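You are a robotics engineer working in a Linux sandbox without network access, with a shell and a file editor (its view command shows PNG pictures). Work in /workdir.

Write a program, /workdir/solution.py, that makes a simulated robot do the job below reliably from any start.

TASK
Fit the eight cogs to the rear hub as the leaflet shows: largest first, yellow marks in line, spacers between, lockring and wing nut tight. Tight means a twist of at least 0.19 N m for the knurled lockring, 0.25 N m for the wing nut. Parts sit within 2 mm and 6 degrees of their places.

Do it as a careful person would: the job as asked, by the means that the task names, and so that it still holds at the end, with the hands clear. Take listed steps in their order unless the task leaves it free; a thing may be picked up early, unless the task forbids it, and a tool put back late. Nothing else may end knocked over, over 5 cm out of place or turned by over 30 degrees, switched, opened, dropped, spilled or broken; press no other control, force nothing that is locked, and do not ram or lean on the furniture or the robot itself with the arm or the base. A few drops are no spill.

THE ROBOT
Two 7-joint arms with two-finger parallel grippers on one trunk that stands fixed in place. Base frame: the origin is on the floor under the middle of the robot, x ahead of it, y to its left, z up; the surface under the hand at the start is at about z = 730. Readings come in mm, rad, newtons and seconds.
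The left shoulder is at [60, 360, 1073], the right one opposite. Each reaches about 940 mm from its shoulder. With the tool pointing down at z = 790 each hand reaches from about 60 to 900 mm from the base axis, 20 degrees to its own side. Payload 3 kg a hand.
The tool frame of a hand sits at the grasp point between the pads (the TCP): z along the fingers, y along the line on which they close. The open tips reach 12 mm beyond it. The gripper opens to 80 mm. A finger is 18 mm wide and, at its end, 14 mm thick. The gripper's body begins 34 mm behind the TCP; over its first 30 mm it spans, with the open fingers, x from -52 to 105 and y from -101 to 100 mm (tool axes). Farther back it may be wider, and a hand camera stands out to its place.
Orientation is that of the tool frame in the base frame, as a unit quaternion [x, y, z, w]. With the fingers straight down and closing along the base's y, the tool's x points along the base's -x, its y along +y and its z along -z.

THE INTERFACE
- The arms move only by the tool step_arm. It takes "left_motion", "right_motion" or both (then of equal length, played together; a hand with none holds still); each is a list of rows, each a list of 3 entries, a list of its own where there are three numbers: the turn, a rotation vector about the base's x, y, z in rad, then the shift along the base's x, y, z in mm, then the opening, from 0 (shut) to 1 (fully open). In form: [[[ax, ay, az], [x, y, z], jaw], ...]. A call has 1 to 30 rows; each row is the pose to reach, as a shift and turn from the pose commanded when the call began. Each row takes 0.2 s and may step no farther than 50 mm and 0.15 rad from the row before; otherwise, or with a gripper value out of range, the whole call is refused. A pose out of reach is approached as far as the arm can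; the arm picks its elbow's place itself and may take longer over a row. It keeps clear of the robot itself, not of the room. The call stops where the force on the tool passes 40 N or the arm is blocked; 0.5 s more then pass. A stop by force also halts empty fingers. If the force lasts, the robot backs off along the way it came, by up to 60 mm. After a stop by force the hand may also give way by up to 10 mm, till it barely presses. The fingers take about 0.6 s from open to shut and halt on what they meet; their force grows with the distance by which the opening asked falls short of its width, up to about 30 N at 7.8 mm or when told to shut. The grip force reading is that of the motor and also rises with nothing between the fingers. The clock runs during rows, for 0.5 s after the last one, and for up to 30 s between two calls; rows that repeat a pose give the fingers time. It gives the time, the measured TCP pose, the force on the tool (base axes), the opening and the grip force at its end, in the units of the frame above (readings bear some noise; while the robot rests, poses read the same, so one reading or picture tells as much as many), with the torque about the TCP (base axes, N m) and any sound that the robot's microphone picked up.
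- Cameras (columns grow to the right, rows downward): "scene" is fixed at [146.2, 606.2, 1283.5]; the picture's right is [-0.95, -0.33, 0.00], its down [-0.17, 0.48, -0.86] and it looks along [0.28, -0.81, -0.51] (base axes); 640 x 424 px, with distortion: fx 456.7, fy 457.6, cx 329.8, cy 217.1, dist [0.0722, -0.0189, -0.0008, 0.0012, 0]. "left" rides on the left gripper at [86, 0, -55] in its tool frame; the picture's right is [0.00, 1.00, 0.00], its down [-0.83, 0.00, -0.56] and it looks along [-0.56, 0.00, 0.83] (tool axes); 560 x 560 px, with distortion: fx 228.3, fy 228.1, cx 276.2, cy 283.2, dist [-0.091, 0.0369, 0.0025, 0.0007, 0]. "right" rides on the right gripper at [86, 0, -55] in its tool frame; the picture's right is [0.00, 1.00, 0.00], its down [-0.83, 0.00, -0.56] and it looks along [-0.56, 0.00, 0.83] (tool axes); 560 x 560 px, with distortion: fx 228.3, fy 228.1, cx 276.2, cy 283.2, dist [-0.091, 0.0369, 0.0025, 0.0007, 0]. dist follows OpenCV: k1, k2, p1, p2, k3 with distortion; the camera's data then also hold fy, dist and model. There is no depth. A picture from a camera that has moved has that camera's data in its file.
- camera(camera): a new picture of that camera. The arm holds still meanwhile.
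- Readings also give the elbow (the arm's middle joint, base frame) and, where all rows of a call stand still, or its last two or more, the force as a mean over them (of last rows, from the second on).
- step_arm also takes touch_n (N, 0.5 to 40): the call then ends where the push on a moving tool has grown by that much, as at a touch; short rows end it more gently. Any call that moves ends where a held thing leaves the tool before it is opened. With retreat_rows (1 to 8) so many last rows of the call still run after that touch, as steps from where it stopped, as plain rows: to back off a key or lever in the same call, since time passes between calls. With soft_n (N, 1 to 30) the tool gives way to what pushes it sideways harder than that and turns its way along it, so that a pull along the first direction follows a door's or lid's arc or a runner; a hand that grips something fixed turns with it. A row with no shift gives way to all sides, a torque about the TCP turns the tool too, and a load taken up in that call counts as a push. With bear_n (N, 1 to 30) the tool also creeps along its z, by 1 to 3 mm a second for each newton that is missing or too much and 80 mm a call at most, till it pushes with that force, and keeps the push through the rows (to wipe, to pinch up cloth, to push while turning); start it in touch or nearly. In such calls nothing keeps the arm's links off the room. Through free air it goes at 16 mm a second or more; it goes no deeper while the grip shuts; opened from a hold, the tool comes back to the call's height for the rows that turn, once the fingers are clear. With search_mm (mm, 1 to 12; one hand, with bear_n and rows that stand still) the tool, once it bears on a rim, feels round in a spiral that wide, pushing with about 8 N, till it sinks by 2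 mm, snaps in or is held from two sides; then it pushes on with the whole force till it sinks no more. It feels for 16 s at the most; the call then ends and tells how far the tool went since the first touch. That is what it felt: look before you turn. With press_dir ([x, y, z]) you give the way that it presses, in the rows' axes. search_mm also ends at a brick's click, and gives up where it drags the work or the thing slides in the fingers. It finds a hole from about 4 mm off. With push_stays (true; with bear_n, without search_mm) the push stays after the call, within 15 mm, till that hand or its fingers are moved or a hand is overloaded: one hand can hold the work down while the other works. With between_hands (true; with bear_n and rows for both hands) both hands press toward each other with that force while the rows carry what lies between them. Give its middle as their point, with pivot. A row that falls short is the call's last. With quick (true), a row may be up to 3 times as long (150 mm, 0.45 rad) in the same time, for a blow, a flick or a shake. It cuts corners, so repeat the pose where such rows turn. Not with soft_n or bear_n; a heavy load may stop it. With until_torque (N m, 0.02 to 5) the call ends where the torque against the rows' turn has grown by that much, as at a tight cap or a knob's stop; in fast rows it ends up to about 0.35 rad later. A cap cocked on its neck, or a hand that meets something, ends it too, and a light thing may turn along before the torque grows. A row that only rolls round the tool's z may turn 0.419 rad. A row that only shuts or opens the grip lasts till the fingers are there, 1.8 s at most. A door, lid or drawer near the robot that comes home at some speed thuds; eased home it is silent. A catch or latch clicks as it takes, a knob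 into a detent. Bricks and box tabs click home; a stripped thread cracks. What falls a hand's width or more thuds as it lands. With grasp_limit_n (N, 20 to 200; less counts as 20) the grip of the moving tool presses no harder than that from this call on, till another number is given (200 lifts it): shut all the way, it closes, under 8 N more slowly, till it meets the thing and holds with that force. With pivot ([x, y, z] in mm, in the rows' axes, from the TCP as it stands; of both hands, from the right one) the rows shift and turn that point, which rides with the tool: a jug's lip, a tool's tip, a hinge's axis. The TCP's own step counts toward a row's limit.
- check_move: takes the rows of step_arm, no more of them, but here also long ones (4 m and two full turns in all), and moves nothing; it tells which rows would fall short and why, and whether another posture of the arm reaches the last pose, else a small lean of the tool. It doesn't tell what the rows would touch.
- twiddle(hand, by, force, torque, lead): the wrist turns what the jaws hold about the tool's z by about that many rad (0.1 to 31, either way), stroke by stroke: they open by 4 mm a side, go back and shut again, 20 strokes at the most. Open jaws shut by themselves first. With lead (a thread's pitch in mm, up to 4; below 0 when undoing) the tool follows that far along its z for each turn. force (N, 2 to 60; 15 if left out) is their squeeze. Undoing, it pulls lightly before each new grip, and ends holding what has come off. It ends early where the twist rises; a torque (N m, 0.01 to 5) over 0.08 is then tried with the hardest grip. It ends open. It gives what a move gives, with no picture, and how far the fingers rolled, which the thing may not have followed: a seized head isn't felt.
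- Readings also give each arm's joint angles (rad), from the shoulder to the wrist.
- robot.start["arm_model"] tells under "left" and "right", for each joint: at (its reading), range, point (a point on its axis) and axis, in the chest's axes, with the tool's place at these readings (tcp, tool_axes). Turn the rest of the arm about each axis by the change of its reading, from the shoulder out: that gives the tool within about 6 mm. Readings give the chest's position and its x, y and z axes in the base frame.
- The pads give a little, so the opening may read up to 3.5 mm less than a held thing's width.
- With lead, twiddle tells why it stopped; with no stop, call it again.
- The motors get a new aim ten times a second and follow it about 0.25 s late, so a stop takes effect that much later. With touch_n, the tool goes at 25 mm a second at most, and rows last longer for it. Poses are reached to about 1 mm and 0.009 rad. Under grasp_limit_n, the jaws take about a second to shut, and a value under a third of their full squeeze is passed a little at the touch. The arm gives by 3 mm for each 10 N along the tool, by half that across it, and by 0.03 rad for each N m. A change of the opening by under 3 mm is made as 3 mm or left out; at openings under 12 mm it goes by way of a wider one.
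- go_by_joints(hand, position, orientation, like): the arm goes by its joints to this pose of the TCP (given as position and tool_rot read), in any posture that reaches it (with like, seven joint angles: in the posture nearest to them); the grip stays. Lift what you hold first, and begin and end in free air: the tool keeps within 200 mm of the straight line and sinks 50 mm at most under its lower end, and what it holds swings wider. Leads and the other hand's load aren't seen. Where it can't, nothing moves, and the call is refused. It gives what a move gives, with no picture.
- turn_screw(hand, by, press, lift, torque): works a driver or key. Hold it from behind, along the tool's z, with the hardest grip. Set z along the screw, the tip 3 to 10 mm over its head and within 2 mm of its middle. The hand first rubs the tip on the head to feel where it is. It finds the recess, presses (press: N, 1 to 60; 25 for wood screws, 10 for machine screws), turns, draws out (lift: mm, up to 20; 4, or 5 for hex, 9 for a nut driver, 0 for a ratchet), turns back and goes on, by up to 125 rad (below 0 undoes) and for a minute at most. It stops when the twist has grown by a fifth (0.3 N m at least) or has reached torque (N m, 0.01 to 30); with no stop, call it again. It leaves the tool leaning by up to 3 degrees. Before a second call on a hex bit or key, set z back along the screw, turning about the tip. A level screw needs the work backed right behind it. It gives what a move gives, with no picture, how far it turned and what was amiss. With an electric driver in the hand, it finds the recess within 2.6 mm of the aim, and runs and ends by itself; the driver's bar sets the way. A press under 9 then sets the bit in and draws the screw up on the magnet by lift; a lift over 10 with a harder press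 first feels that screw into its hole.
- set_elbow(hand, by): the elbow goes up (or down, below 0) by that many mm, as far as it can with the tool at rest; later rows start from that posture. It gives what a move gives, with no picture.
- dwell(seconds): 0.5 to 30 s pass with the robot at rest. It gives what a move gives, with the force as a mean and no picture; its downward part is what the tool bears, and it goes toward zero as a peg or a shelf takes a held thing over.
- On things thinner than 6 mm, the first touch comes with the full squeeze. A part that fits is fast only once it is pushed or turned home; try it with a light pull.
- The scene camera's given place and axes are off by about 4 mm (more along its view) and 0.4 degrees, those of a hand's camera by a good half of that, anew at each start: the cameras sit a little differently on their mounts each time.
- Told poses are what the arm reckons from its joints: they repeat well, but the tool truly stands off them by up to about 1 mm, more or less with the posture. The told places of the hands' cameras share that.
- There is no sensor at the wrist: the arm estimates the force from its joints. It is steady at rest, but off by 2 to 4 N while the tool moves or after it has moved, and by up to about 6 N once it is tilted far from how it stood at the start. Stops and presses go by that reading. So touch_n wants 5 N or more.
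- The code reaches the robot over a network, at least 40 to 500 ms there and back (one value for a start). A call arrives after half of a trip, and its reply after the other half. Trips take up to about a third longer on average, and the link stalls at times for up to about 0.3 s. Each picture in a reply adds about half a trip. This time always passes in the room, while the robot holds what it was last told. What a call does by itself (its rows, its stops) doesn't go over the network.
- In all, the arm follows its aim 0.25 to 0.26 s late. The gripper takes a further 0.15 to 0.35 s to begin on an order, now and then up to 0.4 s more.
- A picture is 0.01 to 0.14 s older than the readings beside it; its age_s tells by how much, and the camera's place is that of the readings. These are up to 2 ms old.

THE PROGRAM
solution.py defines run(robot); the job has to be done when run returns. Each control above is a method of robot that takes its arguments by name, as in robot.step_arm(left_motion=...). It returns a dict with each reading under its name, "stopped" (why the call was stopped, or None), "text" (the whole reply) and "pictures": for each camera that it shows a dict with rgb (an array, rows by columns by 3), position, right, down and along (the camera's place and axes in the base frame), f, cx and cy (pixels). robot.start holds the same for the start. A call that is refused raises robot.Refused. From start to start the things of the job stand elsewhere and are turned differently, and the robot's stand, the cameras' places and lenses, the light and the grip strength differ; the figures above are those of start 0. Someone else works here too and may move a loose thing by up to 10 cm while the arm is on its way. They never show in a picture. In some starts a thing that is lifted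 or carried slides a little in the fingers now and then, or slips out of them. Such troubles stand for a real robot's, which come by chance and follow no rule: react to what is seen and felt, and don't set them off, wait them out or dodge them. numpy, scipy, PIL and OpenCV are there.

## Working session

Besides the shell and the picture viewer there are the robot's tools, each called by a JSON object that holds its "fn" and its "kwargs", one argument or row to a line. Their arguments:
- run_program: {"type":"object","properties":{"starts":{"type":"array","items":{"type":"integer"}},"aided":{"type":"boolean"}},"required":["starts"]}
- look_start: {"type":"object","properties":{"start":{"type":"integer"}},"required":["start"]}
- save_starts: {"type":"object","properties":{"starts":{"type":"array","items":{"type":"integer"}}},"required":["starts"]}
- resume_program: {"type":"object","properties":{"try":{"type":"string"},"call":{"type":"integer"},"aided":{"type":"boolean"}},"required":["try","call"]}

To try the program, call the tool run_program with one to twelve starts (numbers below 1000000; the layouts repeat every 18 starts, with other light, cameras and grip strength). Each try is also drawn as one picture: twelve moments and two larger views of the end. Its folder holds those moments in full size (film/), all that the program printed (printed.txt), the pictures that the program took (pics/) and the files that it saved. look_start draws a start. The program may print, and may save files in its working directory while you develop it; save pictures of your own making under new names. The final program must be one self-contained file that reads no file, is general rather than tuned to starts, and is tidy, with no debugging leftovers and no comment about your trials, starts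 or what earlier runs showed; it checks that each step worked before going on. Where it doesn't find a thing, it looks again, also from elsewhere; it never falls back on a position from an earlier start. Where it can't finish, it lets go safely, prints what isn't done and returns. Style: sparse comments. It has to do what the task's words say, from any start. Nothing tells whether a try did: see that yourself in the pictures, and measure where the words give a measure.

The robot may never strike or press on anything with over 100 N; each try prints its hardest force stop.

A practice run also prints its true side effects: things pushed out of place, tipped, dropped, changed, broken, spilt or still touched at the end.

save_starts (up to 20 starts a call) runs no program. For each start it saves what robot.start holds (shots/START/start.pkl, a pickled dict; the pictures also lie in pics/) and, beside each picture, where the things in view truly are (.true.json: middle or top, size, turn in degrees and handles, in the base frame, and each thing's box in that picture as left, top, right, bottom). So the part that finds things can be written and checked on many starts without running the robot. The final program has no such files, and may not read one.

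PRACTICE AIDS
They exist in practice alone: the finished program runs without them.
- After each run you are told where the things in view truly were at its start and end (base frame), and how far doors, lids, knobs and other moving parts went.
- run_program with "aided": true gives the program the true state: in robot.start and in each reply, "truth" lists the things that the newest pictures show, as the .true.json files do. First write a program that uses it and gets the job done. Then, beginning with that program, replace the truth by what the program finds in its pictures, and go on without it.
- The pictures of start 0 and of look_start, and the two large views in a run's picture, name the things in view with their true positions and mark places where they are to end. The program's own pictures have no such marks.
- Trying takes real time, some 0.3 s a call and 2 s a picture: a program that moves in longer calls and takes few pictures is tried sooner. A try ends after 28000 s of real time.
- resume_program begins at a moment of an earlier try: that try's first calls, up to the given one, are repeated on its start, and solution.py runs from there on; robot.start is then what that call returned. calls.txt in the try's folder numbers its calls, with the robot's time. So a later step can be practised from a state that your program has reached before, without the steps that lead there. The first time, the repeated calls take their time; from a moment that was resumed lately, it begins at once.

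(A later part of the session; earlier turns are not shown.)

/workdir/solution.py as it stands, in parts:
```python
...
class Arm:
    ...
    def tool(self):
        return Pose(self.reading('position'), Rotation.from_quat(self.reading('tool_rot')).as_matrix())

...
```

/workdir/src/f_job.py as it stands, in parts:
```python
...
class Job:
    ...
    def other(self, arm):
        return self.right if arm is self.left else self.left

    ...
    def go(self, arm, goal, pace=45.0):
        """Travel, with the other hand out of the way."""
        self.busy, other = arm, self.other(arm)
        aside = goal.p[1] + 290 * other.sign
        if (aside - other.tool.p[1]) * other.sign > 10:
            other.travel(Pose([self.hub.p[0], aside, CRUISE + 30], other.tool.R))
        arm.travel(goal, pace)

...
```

```bash
cd /workdir; dev/lg 046_start7 205 262 190 | grep -v "take_stock \[" | cut -c1-230 | head -70
```

```text
 370.7 #205 . l 2 558.6 240.2 929.6 y0.1 t33.7 w 80.0 g 0.1 F [0.3, -0.4, 0.5] Tz -0.07 q7 0.4 
 374.4 #206 . l 16 558.5 181.0 950.0 y119.3 t34.2 w 80.0 g 0.0 F [-1.0, -0.8, 0.5] Tz 0.13 q7 1.4 
 376.2 #207 . l 6 557.7 180.1 814.9 y118.3 t34.0 w 80.0 g 0.1 F [-1.1, -1.2, 1.5] Tz -0.02 q7 0.9 
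 376.2 #208 pin 19-tooth cog 0.62 P(547.3 199.7 762.0 y-22.1 l0.0) true [([547.0, 199.0, 763.0], 68.0, 4)]
 376.2 #208 < approach Grip(left 546.6 201.0 769.5 y117.9 t34.0 ((34, 7.5), -22, 0))
 379.0 #209 . l 10 557.2 181.6 769.2 y117.8 t33.8 w 80.0 g 0.1 F [-0.2, -0.5, 0.8] Tz -0.2 q7 0.7 {touch_n: 8} 
 379.9 #210 . l 2 556.8 181.7 769.6 y118.1 t34.1 w 80.0 g 0.1 F [-1.0, 0.0, 0.1] Tz -0.04 q7 0.7 
 382.1 #211 . l 8 547.2 201.5 769.5 y117.8 t33.9 w 80.0 g 0.1 F [-0.2, -0.1, 1.7] Tz -0.09 q7 0.7 {touch_n: 8} 
 384.2 #212 . l 3 547.2 201.4 769.6 y117.8 t33.9 w 78.2 g 16.8 F [-0.2, -0.1, 1.8] Tz -0.08 q7 0.7 {grasp_limit_n: 20} 
 385.4 #213 . l 3 547.2 201.4 769.6 y117.8 t33.9 w 78.2 g 27.7 F [0.1, -0.1, 1.8] Tz -0.08 q7 0.7 {grasp_limit_n: 200} 
 386.7 #214 . l 4 546.5 200.7 785.3 y117.8 t33.9 w 78.2 g 27.4 F [-1.4, -0.7, 0.0] Tz -0.07 q7 0.7 
 388.7 #215 . r 7 580.0 -350.1 979.4 y90.0 t0.1 w 53.2 g 0.1 F [1.8, -1.1, -1.1] Tz -0.09 q7 -1.6 
 390.8 #216 . l 4 547.4 201.7 932.6 y117.9 t34.0 w 78.2 g 28.0 F [-1.0, -0.6, 0.4] Tz -0.02 q7 1.3 
 395.6 #217 . l 22 627.4 -37.4 932.6 y-25.5 t28.5 w 78.2 g 28.2 F [0.6, 0.2, 1.6] Tz -0.02 q7 0.3 [left hand out of reach, approached as far as the arm can: row 20 (row 20: the arm is stretc
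 397.2 #218 . l 4 625.7 -38.8 932.7 y-26.2 t28.6 w 78.2 g 27.8 F [1.2, -0.6, 1.2] Tz -0.03 q7 0.2 [left hand out of reach, approached as far as the arm can: row 1 (row 1: the arm is stretche
 397.2 #218 ! line_up the arm was held up
 397.2 #218 ! thread_on the arm was held up
 397.2 #218 > put_back 19-tooth cog Grip(left 546.6 201.0 769.5 y117.9 t34.0 ((34, 7.5), -22, 0))
 398.0 #219 . l 1 625.6 -38.4 935.1 y-26.2 t28.6 w 78.2 g 27.2 F [0.4, -0.4, 1.2] Tz -0.06 q7 0.2 
 402.9 #220 . l 20 546.5 201.2 950.8 y117.3 t33.7 w 78.2 g 27.2 F [-1.0, -2.1, 1.1] Tz 0.13 q7 1.6 
 406.0 #221 . l 13 546.1 200.9 794.1 y118.2 t33.9 w 78.2 g 27.0 F [-1.4, -1.2, 1.0] Tz 0.02 q7 1.4 
 408.0 #222 . l 5 546.9 201.0 769.9 y118.3 t34.5 w 78.2 g 27.7 F [-1.3, -0.6, 1.2] Tz 0.03 q7 1.4 {touch_n: 8} ["STOP 5 (left hand): the force on the tool changed by as much as was asked; th
 409.2 #223 . l 3 547.0 201.1 769.9 y118.3 t34.5 w 80.0 g 0.1 F [-1.2, -0.5, 1.6] Tz 0.03 q7 1.4 
 411.4 #224 . l 8 556.9 182.2 769.7 y118.3 t34.5 w 80.0 g 0.0 F [-1.8, -0.1, 0.7] Tz 0.01 q7 1.4 {touch_n: 8} 
 411.4 #224 < put_back None
 411.4 #224 ! mount the arm was held up
 411.4 #224 19-tooth cog: the arm was held up
 412.5 #225 . l 3 556.8 182.2 769.7 y118.3 t34.5 w 80.0 g 0.1 F [-1.8, -0.2, 0.8] Tz 0.02 q7 1.4 
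 415.8 #226 . l 13 556.8 181.2 950.4 y118.3 t34.5 w 80.0 g 0.1 F [-1.6, -0.4, 0.7] Tz 0.11 q7 1.6 
 417.4 #227 . r 3 580.2 -349.8 979.1 y90.0 t0.1 w 65.2 g 0.1 F [-1.2, -2.5, -0.2] Tz -0.09 q7 -1.6 
 418.1 #228 . r 1 580.2 -349.8 979.1 y90.0 t0.1 w 65.2 g 0.0 F [-1.2, -2.5, -0.3] Tz -0.07 q7 -1.6 
 419.1 #229 . l 1 536.3 220.3 950.3 y117.5 t33.9 w 80.0 g 0.1 F [-1.4, -1.3, 0.6] Tz -0.01 q7 1.5 
 420.9 #230 . l 6 536.9 221.2 813.5 y118.0 t34.0 w 80.0 g 0.0 F [-1.5, 0.1, 1.4] Tz 0.01 q7 1.3 
 420.9 #231 pin 19-tooth cog 0.75 P(547.7 199.2 762.0 y-21.3 l0.0) true [([548.0, 199.0, 763.0], 69.0, 4)]
 420.9 #231 < approach Grip(left 547.1 200.4 769.5 y118.7 t34.0 ((34, 7.5), 22, 0))
 423.4 #232 . l 9 536.1 219.4 769.5 y118.5 t33.9 w 80.0 g 0.2 F [-1.5, -0.3, 1.2] Tz -0.05 q7 1.3 {touch_n: 8} 
 424.4 #233 . l 2 536.8 219.9 769.4 y118.9 t33.9 w 80.0 g 0.1 F [-2.1, -0.6, 1.1] Tz 0.08 q7 1.3 
 426.6 #234 . l 8 547.2 200.1 769.6 y118.5 t33.9 w 80.0 g 0.1 F [-1.6, -0.2, 0.9] Tz 0.01 q7 1.3 {touch_n: 8} 
 428.7 #235 . l 3 547.3 200.2 769.6 y118.5 t33.9 w 78.5 g 16.5 F [-1.5, -0.3, 1.0] Tz 0.02 q7 1.3 {grasp_limit_n: 20} 
 429.9 #236 . l 3 547.3 200.2 769.6 y118.5 t33.9 w 78.5 g 27.3 F [-1.7, -0.3, 1.0] Tz 0.01 q7 1.3 {grasp_limit_n: 200} 
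 431.2 #237 . l 4 546.6 200.0 785.2 y118.5 t33.9 w 78.5 g 27.7 F [-1.6, -0.3, -1.0] Tz -0.03 q7 1.3 
 432.8 #238 . l 4 546.7 200.1 933.0 y118.5 t34.0 w 78.5 g 27.7 F [-0.7, -1.3, 0.6] Tz 0.01 q7 1.5 
 437.6 #239 . l 22 627.4 -37.1 932.7 y-25.6 t28.4 w 78.5 g 27.3 F [0.8, -0.9, 2.1] Tz 0.1 q7 0.3 [left hand out of reach, approached as far as the arm can: row 20 (row 20: the arm is stretch
 438.4 #240 . l 4 626.8 -37.8 932.8 y-26.2 t28.6 w 78.5 g 27.5 F [0.3, -0.1, 0.9] Tz 0.15 q7 0.3 [left hand out of reach, approached as far as the arm can: row 1 (row 1: the arm is stretched
 438.4 #240 ! line_up the arm was held up
 438.4 #240 ! thread_on the arm was held up
 438.4 #240 > put_back 19-tooth cog Grip(left 547.1 200.4 769.5 y118.7 t34.0 ((34, 7.5), 22, 0))
 439.2 #241 . l 1 626.9 -37.6 935.1 y-26.2 t28.5 w 78.5 g 27.3 F [0.8, -0.2, 1.6] Tz 0.05 q7 0.3 
 444.0 #242 . l 20 547.3 200.6 950.2 y118.7 t33.8 w 78.5 g 27.6 F [-1.2, -0.4, 0.2] Tz 0.09 q7 1.4 
 447.2 #243 . l 13 547.2 200.3 795.1 y118.9 t34.2 w 78.5 g 27.5 F [-0.7, -0.4, 1.0] Tz -0.16 q7 0.8 
 449.3 #244 . l 6 546.7 200.3 769.5 y118.5 t33.9 w 78.5 g 27.9 F [-2.6, -0.7, 1.0] Tz 0.04 q7 0.8 {touch_n: 8} ["STOP 6 (left hand): the force on the tool changed by as much as was asked; th
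 450.5 #245 . l 3 546.7 200.2 769.5 y118.5 t33.9 w 80.0 g 0.1 F [-2.4, -1.0, 0.7] Tz 0.04 q7 0.8 
 452.7 #246 . l 8 535.7 219.1 769.8 y118.5 t34.0 w 80.0 g 0.0 F [-0.8, -1.0, 0.2] Tz -0.11 q7 0.8 {touch_n: 8} 
 452.7 #246 < put_back None
 452.7 #246 ! mount the arm was held up
 452.7 #246 19-tooth cog: the arm was held up
 453.9 #247 . l 3 535.9 219.1 769.8 y118.6 t34.0 w 80.0 g 0.2 F [-0.7, -0.9, 0.1] Tz -0.13 q7 0.8 
 457.0 #248 . l 13 535.6 220.1 949.7 y118.6 t34.0 w 80.0 g 0.1 F [-2.1, 0.8, 0.8] Tz -0.01 q7 1.3 
 458.6 #249 . r 3 580.2 -349.6 979.4 y90.0 t0.1 w 80.0 g 0.2 F [1.5, -3.2, -0.4] Tz -0.1 q7 -1.6 
 459.4 #250 . r 1 580.2 -349.6 979.4 y90.0 t0.1 w 80.0 g 0.0 F [1.5, -3.2, -0.4] Tz -0.09 q7 -1.6 
 464.3 #251 . l 20 552.2 215.2 949.7 y-32.1 t22.2 w 80.0 g 0.1 F [-1.3, -2.0, 1.7] Tz 0.08 q7 0.1 
 467.9 #252 . l 15 564.1 211.8 950.1 y-141.4 t34.0 w 80.0 g 0.1 F [-0.1, -2.1, 2.4] Tz 0.03 q7 -1.2 
 469.7 #253 . l 6 563.5 211.8 814.0 y-141.4 t33.9 w 80.0 g 0.2 F [-0.2, -1.5, 1.7] Tz 0.14 q7 -0.8 
 469.7 #254 pin 19-tooth cog 0.89 P(545.6 200.5 762.0 y-23.2 l0.0) true [([546.0, 201.0, 762.0], 67.0, 0)]
 469.7 #254 < approach Grip(left 544.4 199.7 769.5 y-143.2 t34.0 ((34, 7.5), -22, 0))
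 472.2 #255 . l 9 562.3 213.0 769.3 y-142.8 t33.9 w 80.0 g 0.1 F [0.8, -2.5, 0.9] Tz 0.1 q7 -0.7 {touch_n: 8} 
 473.2 #256 . l 2 562.3 213.0 769.5 y-142.8 t33.9 w 80.0 g 0.1 F [0.9, -2.6, 1.0] Tz 0.11 q7 -0.7 
 475.4 #257 . l 8 544.2 199.1 770.2 y-143.4 t33.9 w 80.0 g 0.1 F [0.6, -2.1, 1.0] Tz 0.06 q7 -0.7 {touch_n: 8} 
 477.5 #258 . l 3 544.2 199.0 770.2 y-143.6 t33.9 w 78.5 g 17.1 F [0.6, -2.2, 0.9] Tz 0.06 q7 -0.7 {grasp_limit_n: 20} 
 478.6 #259 . l 3 544.2 199.0 770.2 y-143.6 t33.9 w 78.2 g 27.3 F [0.6, -2.2, 0.9] Tz 0.06 q7 -0.7 {grasp_limit_n: 200} 
```

```bash
cd /workdir; grep -E "#(136|140|18[3-9]) +\." runs/046_start9/log.txt | cut -c1-420; sed -n '/^ *136 /p' runs/046_start9/calls.txt | cut -c1-300
```

```text
 274.6 #136    . r step 12 463.9 12.9 799.3 y-103.0 t36.1 w 66.2 g 22.8 F [-1.1, -2.1, -1.4] Tz 0.04 q -1.2 -1.5 1.8 1.7 1.0 1.5 2.1  ['right hand out of reach, approached as far as the arm can: row 10 (row 10: the arm would meet the other arm; short by 6.0 mm and 0.0 rad)']
 279.7 #140  . r step 11 463.9 12.8 799.2 y-103.0 t36.1 w 80.0 g 0.1 F [-1.0, -1.7, -1.3] Tz 0.03 q -1.2 -1.5 1.8 1.7 1.0 1.5 2.1  ['right hand out of reach, approached as far as the arm can: row 1 (row 1: the arm would meet the other arm; short by 14.0 mm and 0.0 rad)']
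 330.5 #183  . r step 3 463.9 12.8 799.2 y-103.0 t36.1 w 80.0 g 0.0 F [-1.1, -1.9, -1.5] Tz 0.04 q -1.2 -1.5 1.8 1.7 1.0 1.5 2.1  
 331.5 #184  . r step 11 463.9 12.8 799.2 y-103.0 t36.1 w 80.0 g 0.0 F [-1.0, -1.6, -1.5] Tz 0.04 q -1.2 -1.5 1.8 1.7 1.0 1.5 2.1  ['right hand out of reach, approached as far as the arm can: row 1 (row 1: the arm would meet the other arm; short by 14.0 mm and 0.0 rad)']
 333.1 #185    . l step 4 480.1 344.7 979.5 y0.1 t34.0 w 79.8 g 0.2 F [-0.8, 1.9, 0.8] Tz 0.05 q -0.1 0.1 0.1 2.2 0.0 1.5 0.0  
 334.7 #186    . r step 3 463.4 12.1 930.7 y-102.9 t36.0 w 69.9 g 0.1 F [-0.2, -1.2, -2.2] Tz -0.01 q -1.2 -1.4 1.6 1.8 0.8 1.6 2.0  
 338.6 #187    . r step 15 562.4 54.5 950.0 y-14.5 t33.8 w 69.9 g 0.1 F [1.1, -2.9, -1.5] Tz -0.06 q -1.9 -1.0 2.1 1.3 1.1 1.8 0.4  
 340.7 #188    . r step 6 561.4 54.4 813.4 y-15.0 t34.0 w 69.9 g 0.1 F [0.8, -4.8, -1.9] Tz -0.15 q -2.0 -1.2 2.2 1.3 1.2 1.7 0.4  
136 274.6 s step_arm
```

```bash
cd /workdir; cp -r src /tmp/src_v3; python3 - <<'E'
p='src/f_job.py'; s=open(p).read()
s=s.replace("""        aside = goal.p[1] + 290 * other.sign
""","""        aside = (max(goal.p[1] * other.sign, arm.tool.p[1] * other.sign) + 315) * other.sign
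""")
open(p,'w').write(s)
E
dev/build.sh clean; awk 'length>120' solution.py; python3 dev/unused.py; grep -n "#" solution.py | cut -c1-150; cat src/b_vision.py
```

```text
1674 solution.py
never read: ['_', 'run']
edges args {'view'}
face_on args {'view'}
guesses args {'fallen'}
support args {'pose'}
spins args {'pose'}
90:# ---------------------------------------------------------------- pictures
93:BRASS = (GOLD, YELLOW)  # in the light and in the shade
94:# log(red / blue) and greenness of each colour, less those of the mat
357:# ---------------------------------------------------------------- parts
367:CLEAR = 0.42  # the least quality of a sighting that counts
376:    holds = ((0, 9.0),)  # lean of the hand, and height of the TCP over the middle
377:    sides = range(0, 360, 15)  # turns of the hand about it
378:    stroke = 0.0  # of threaded parts: rad to a stroke
379:    plain = 0.3  # the least quality with which it counts as seen on the hub
385:        self.wall = radius - np.sqrt(max(bore ** 2 - 9 ** 2, 0))  # between flat pads, with one in the bore
467:        self.outline.points[:, :2] *= 1.025  # bright steel looks a little larger than it is
528:    plain = 0.56  # the top of the sleeve looks much like it
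594:# the hub's frame: origin on top of the freehub, x toward its yellow stripe
602:# ---------------------------------------------------------------- finding things
785:# ---------------------------------------------------------------- arms
788:FOLDED, STRETCHED = 228.0, 698.0  # the wrist's least and greatest distance from the shoulder
958:# ---------------------------------------------------------------- choosing a grip
1067:# ---------------------------------------------------------------- the job
1069:SIDEWAYS = aim(90, -90, 90)  # the right hand, level, with one finger above the other
1080:        self.turns, self.put_on = 0.0, False  # of the part taken last
1086:    # ---- looking
1204:    # ---- taking a part
1296:    # ---- setting a fallen part right
1320:        backward = grip.tool.R[:, 0] @ pose.R[:, 2] < 0  # the hand can only lean away from its camera
1349:    # ---- putting it on
1358:        doubt = 0.12 if part.radius > 15 else 0.3  # the distance of a small thing is hard to tell
1542:    # ---- checking
1563:        least = self.bar + 0.04 if part.teeth and not self.put_on else part.plain  # the cog under it looks alike
1617:                return True  # what merely hangs on the splines goes down under the next part


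# ---------------------------------------------------------------- pictures

BLUE, STEEL, WOOD, YELLOW, RED, GOLD = range(6)
BRASS = (GOLD, YELLOW)  # in the light and in the shade
# log(red / blue) and greenness of each colour, less those of the mat
TINTS = np.array([(0, 0.05), (0.47, 0.08), (1.05, 0.2), (2.2, 2.0), (1.3, -1.1), (1.45, 0.9)], np.float32)


class View:
    """A picture with the pose of its camera."""

    def __init__(self, picture, pose, rgb=None):
        self.picture, self.pose = picture, pose
        self.rgb = picture['rgb'] if rgb is None else rgb
        self.free = np.ones(self.rgb.shape[:2], np.float32)
        self.solids = []
        self.mat = np.zeros(2)

    def project(self, points):
        lens = self.picture
        k1, k2, p1, p2, k3 = lens['dist']
        q = ((points - self.pose.p) @ self.pose.R).astype(np.float32)
        depth = np.maximum(q[..., 2], 1.0)
        x, y = np.clip(q[..., 0] / depth, -3, 3), np.clip(q[..., 1] / depth, -3, 3)
        r2 = x * x + y * y
        gain = 1 + r2 * (k1 + r2 * (k2 + r2 * k3))
        u = lens['f'] * (x * gain + 2 * p1 * x * y + p2 * (r2 + 2 * x * x)) + lens['cx'] - 0.5
        v = lens['fy'] * (y * gain + p1 * (r2 + 2 * y * y) + 2 * p2 * x * y) + lens['cy'] - 0.5
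        return np.stack([u, v], -1).astype(np.float32)

    @cached_property
    def tone(self):
        return cv2.GaussianBlur(np.sqrt(self.rgb.astype(np.float32) * 255), (0, 0), 0.7)

    @cached_property
    def grain(self):
        return edge_field(self.tone)

    def sees(self, points):
        """1 where neither the frame, the hand nor a known upright cylinder hides a point."""
        seen = sample(self.free, self.project(points)[None])[0] > 0.99
        ray = self.pose.p - points
        level = ray[:, :2]
        for centre, radius, low, high in self.solids:
            first, last = (np.clip((z - points[:, 2]) / ray[:, 2], 0, 1) for z in (low, high))
            offset = centre[:2] - points[:, :2]
            t = np.clip((offset * level).sum(1) / ((level * level).sum(1) + 1e-9), first, last)
            gap = np.linalg.norm(offset - t[:, None] * level, axis=1)
            seen &= (gap > radius - 0.3) | (points[:, 2] > high - 0.3)
        return seen.astype(np.float32)

    def blank(self, shape, hole=None):
        """Leave out what lies behind a convex shape, but for a hole through it."""
        cover = np.ones_like(self.free)
        for points, value in ((shape, 0), (hole, 1)):
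            if points is not None:
                cv2.fillConvexPoly(cover, cv2.convexHull(np.round(self.project(points)).astype(np.int32)), value)
        self.free *= cover

    def tints(self, points):
        return tint(sample(self.tone, self.project(points)[None]))[0]

    def lightness(self, points):
        return np.median(sample(self.tone, self.project(points)[None])[0].mean(1)) + 1

    def shows(self, colour, points):
        """For each point, whether it has that colour."""
        return has_colour(self.tints(points) - self.mat, colour)

    def share(self, colour, points):
        seen = self.sees(points)
        return float(self.shows(colour, points) @ seen / max(seen.sum(), 0.25 * len(seen)))


def tint(tone):
    red, green, blue = np.moveaxis(np.log(tone * tone / 255 + 3), -1, 0)
    return np.stack([red - blue, 3 * (green - (red + blue) / 2)], -1)


def has_colour(tints, colour):
    return np.isin(np.argmin([((tints - known) ** 2).sum(-1) for known in TINTS], 0), colour)


def sample(image, uv, how=cv2.INTER_LINEAR):
    uv = np.asarray(uv, np.float32)
    return cv2.remap(image, uv[..., 0], uv[..., 1], how, borderMode=cv2.BORDER_CONSTANT)


def edge_field(tone, floor=4.0):
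    """Edge direction as a doubled angle, near length 1 on any clear edge."""
    gx, gy = cv2.Sobel(tone, -1, 1, 0, scale=0.125), cv2.Sobel(tone, -1, 0, 1, scale=0.125)
    xx, yy, xy = (cv2.GaussianBlur(np.einsum('ijk,ijk->ij', a, b), (0, 0), 0.8)
                  for a, b in ((gx, gx), (gy, gy), (gx, gy)))
    return np.dstack([xx - yy, 2 * xy]) / (xx + yy + floor ** 2)[..., None]


class Outline:
    """Edges of a model: points, tangents (material on the left), the wall under each, and round shafts."""

    def __init__(self, points, tangents, wall=0.0, shafts=()):
        self.points, self.tangents, self.shafts = points, tangents, tuple(shafts)
        self.wall = np.zeros(len(points)) + wall

    def __add__(self, other):
        return Outline(np.vstack([self.points, other.points]), np.vstack([self.tangents, other.tangents]),
                       np.hstack([self.wall, other.wall]), self.shafts + other.shafts)

    def thinned(self, count):
        step = 1 + len(self.points) // count
        return Outline(self.points[::step], self.tangents[::step], self.wall[::step], self.shafts)

    def lifted(self, by):
        return Outline(self.points + by * Z, self.tangents, self.wall,
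                       [(radius, low + by, high + by) for radius, low, high in self.shafts])

    def at(self, pose, view):
        whole, eye = self, pose.inverse().place(view.pose.p)
        for (radius, low, high), side in product(self.shafts, (-1, 1)):
            graze = np.degrees(np.arccos(min(radius / np.hypot(eye[0], eye[1]), 1)))
            foot = turn(Z, heading(eye) + side * graze)[:, 0] * radius
            whole += line(foot + low * Z, foot + high * Z, int(high - low) // 2 + 2)
        return Outline(pose.place(whole.points), whole.tangents @ pose.R.T, whole.wall)


def join(outlines):
    return sum(outlines[1:], outlines[0])


def shaft(radius, low, high):
    return Outline(np.zeros((0, 3)), np.zeros((0, 3)), shafts=[(radius, low, high)])


def arc(radius, angles, z=0.0, wall=0.0, hole=False):
    """Edge at radius(angle), or at a fixed radius, round the z axis."""
    def point(a):
        r = radius(a) if callable(radius) else radius
        return np.stack([r * np.cos(a), r * np.sin(a), z + 0 * a], -1)
    return Outline(point(angles), unit(point(angles + 1e-4) - point(angles - 1e-4)) * (-1 if hole else 1), wall)


def circle(radius, z=0.0, wall=0.0, hole=False):
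    return arc(radius, np.linspace(0, 2 * np.pi, int(16 + 2.5 * radius), endpoint=False), z, wall, hole)


def line(a, b, count, wall=0.0):
    a, b = np.array(a, float), np.array(b, float)
    return Outline(np.linspace(a, b, count), np.tile(unit(b - a), (count, 1)), wall)


def trace(view, outline, up):
    """Where an outline lies in a picture: pixels, normals and how far each can be trusted."""
    uv = view.project(outline.points)
    along = unit(view.project(outline.points + 0.3 * outline.tangents) - uv)
    sight = view.pose.p - outline.points
    facing = np.maximum((np.cross(outline.tangents, up) * sight).sum(1), 0)
    wall = facing * outline.wall * view.picture['f'] / (sight * sight).sum(1)
    trust = 1 / (1 + (wall / 0.5) ** 2) + 0.4 * np.clip((wall - 3) / 2, 0, 1)
    return uv, np.stack([along[:, 1], -along[:, 0]], 1), trust * view.sees(outline.points)


def doubled(normal):
    return np.stack([normal[:, 0] ** 2 - normal[:, 1] ** 2, 2 * normal[:, 0] * normal[:, 1]], 1)


def match(view, outline, pose, shifts):
    """For each shift of the pose, how much of the outline lies near edges of the right direction."""
    placed = outline.at(pose, view)
    _, normal, trust = trace(view, placed, pose.R[:, 2])
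    found = sample(view.grain, view.project(placed.points + shifts[:, None]))
    return np.einsum('snk,nk->s', found, doubled(normal) * trust[:, None]) / max(trust.sum(), 0.2 * len(trust))


def hunt(views, outline, poses, shifts):
    """The best of all shifts of all poses."""
    sparse = outline.thinned(150)
    scores = np.array([sum(match(view, sparse, pose, shifts) for view in views) for pose in poses])
    i, k = np.unravel_index(scores.argmax(), scores.shape)
    return poses[i].moved(shifts[k])


def nearest_edges(view, uv, normal, reach):
    steps = span(reach + 1, 0.25)
    across = np.stack([-normal[:, 1], normal[:, 0]], 1)
    profile = sum(sample(view.tone, (uv + k * across)[:, None] + steps[:, None] * normal[:, None], cv2.INTER_CUBIC)
                  for k in (-0.7, 0, 0.7)) / 3
    slope = np.linalg.norm(profile[:, 4:] - profile[:, :-4], axis=2)
    before, here, after = slope[:, :-2], slope[:, 1:-1], slope[:, 2:]
    steps = steps[3:-3]
    peaks = np.where((here >= before) & (here > after), here, 0)
    best = np.arange(len(uv)), np.argmax(peaks * np.exp(-0.5 * (steps / reach) ** 2), 1)
    bend = np.minimum(before[best] - 2 * here[best] + after[best], -1e-6)
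    return steps[best[1]] + 0.25 * np.clip(0.5 * (before[best] - after[best]) / bend, -1, 1), peaks[best]


def agreement(view, outline, pose):
    """The share of the outline that lies right on edges of the picture."""
    uv, normal, trust = trace(view, outline.at(pose, view), pose.R[:, 2])
    gap, _ = nearest_edges(view, uv, normal, 1.5)
    along = np.clip(1.5 * (sample(view.grain, uv[None])[0] * doubled(normal)).sum(1), 0, 1)
    return float(trust @ (along * np.exp(-(gap / 0.8) ** 2)) / max(trust.sum(), 0.2 * len(trust)))


def fit(views, outline, pose, slack, reaches=(3, 2, 1.5, 1.5)):
    """Pull a pose onto the edges. slack: how far it may be off in x, y, z (mm) and about them (degrees)."""
    slack = np.array(slack, float) + 1e-4
    gone = np.zeros(6)
    for reach in reaches:
        slopes, gaps, weights = [], [], []
        for view in views:
            placed = outline.at(pose, view)
            moves = list(np.eye(3)) + [np.radians(np.cross(axis, placed.points - pose.p)) for axis in np.eye(3)]
            uv, normal, trust = trace(view, placed, pose.R[:, 2])
            gap, strength = nearest_edges(view, uv, normal, reach)
            slopes.append(np.stack([((view.project(placed.points + 0.2 * move) - uv) * normal).sum(1) / 0.2
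                                    for move in moves], 1))
            gaps.append(gap)
            weights.append(trust * np.minimum(strength / 10, 1) ** 2)
        slopes, gaps, weights = np.vstack(slopes), np.hstack(gaps), np.hstack(weights)
        step = np.zeros(6)
        for power in (1, 1, 2, 2, 2):
            weighed = slopes.T * (weights / (1 + ((gaps - slopes @ step) / (0.3 * reach)) ** 2) ** power)
            step = np.linalg.solve(weighed @ slopes + np.diag(slack ** -2), weighed @ gaps - gone / slack ** 2)
        gone += step
        pose = Pose(pose.p + step[:3], Rotation.from_rotvec(np.radians(step[3:])).as_matrix() @ pose.R)
    return pose


def finger_outline(width):
    edges = []
    for side in (-1, 1):
        def at(x, y, z):
            return x, side * (width / 2 + y), z
        edges += [line(at(8.75, 9.4, -4), at(8.75, 9.4, 9), 24), line(at(8.75, 14.6, -4), at(8.75, 14.6, 9), 12),
                  line(at(8.75, 10.2, 10), at(8.75, 13.8, 10), 10), line(at(8.75, 17, -7), at(8.75, 26, -20.2), 12),
                  line(at(7, 8.5, -5.5), at(-7, 8.5, -5.5), 24)]
    return join(edges)


class Eye:
    """A hand camera, set right on its mount by the look of the hand's own fingers."""

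    def __init__(self, picture, tool):
        axes = np.array([picture['right'], picture['down'], picture['along']], float).T
        self.told = self.mount = tool.inverse() @ Pose(picture['position'], Rotation.from_matrix(axes).as_matrix())
        self.mat = np.zeros(2)

    def calibrate(self, pictures, width):
        view = View(pictures[0], self.told, np.mean([p['rgb'] for p in pictures], 0))
        fingers = finger_outline(width)
        shifts = lattice(span(6, 0.75), span(6, 0.75), span(12, 1.5)) @ self.told.R.T
        seen = fit([view], fingers, hunt([view], fingers, [Pose([0, 0, 0])], shifts), (9, 9, 9, 0, 0, 0))
        self.mount = self.told.moved(-seen.p)

    def view(self, picture, tool, width):
        view = View(picture, tool @ self.mount)
        view.mat = self.mat
        view.free[:4] = view.free[-4:] = view.free[:, :4] = view.free[:, -4:] = 0
        shapes = [lattice((-25, 25), span(100, 25), (-36, -60))]
        for side in (-1, 1):
            tip, neck, knee = (lattice((-9.5, 9.5), side * (width / 2 + np.array(y)), z) for y, z in
                               (((-0.5, 15.5), (-6.5, 11)), ((8, 17), (-5,)), ((14, 28), (-21, -36))))
            shapes += [tip, np.vstack([neck, knee])]
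        for shape in shapes:
            view.blank(tool.place(shape))
        return view
```

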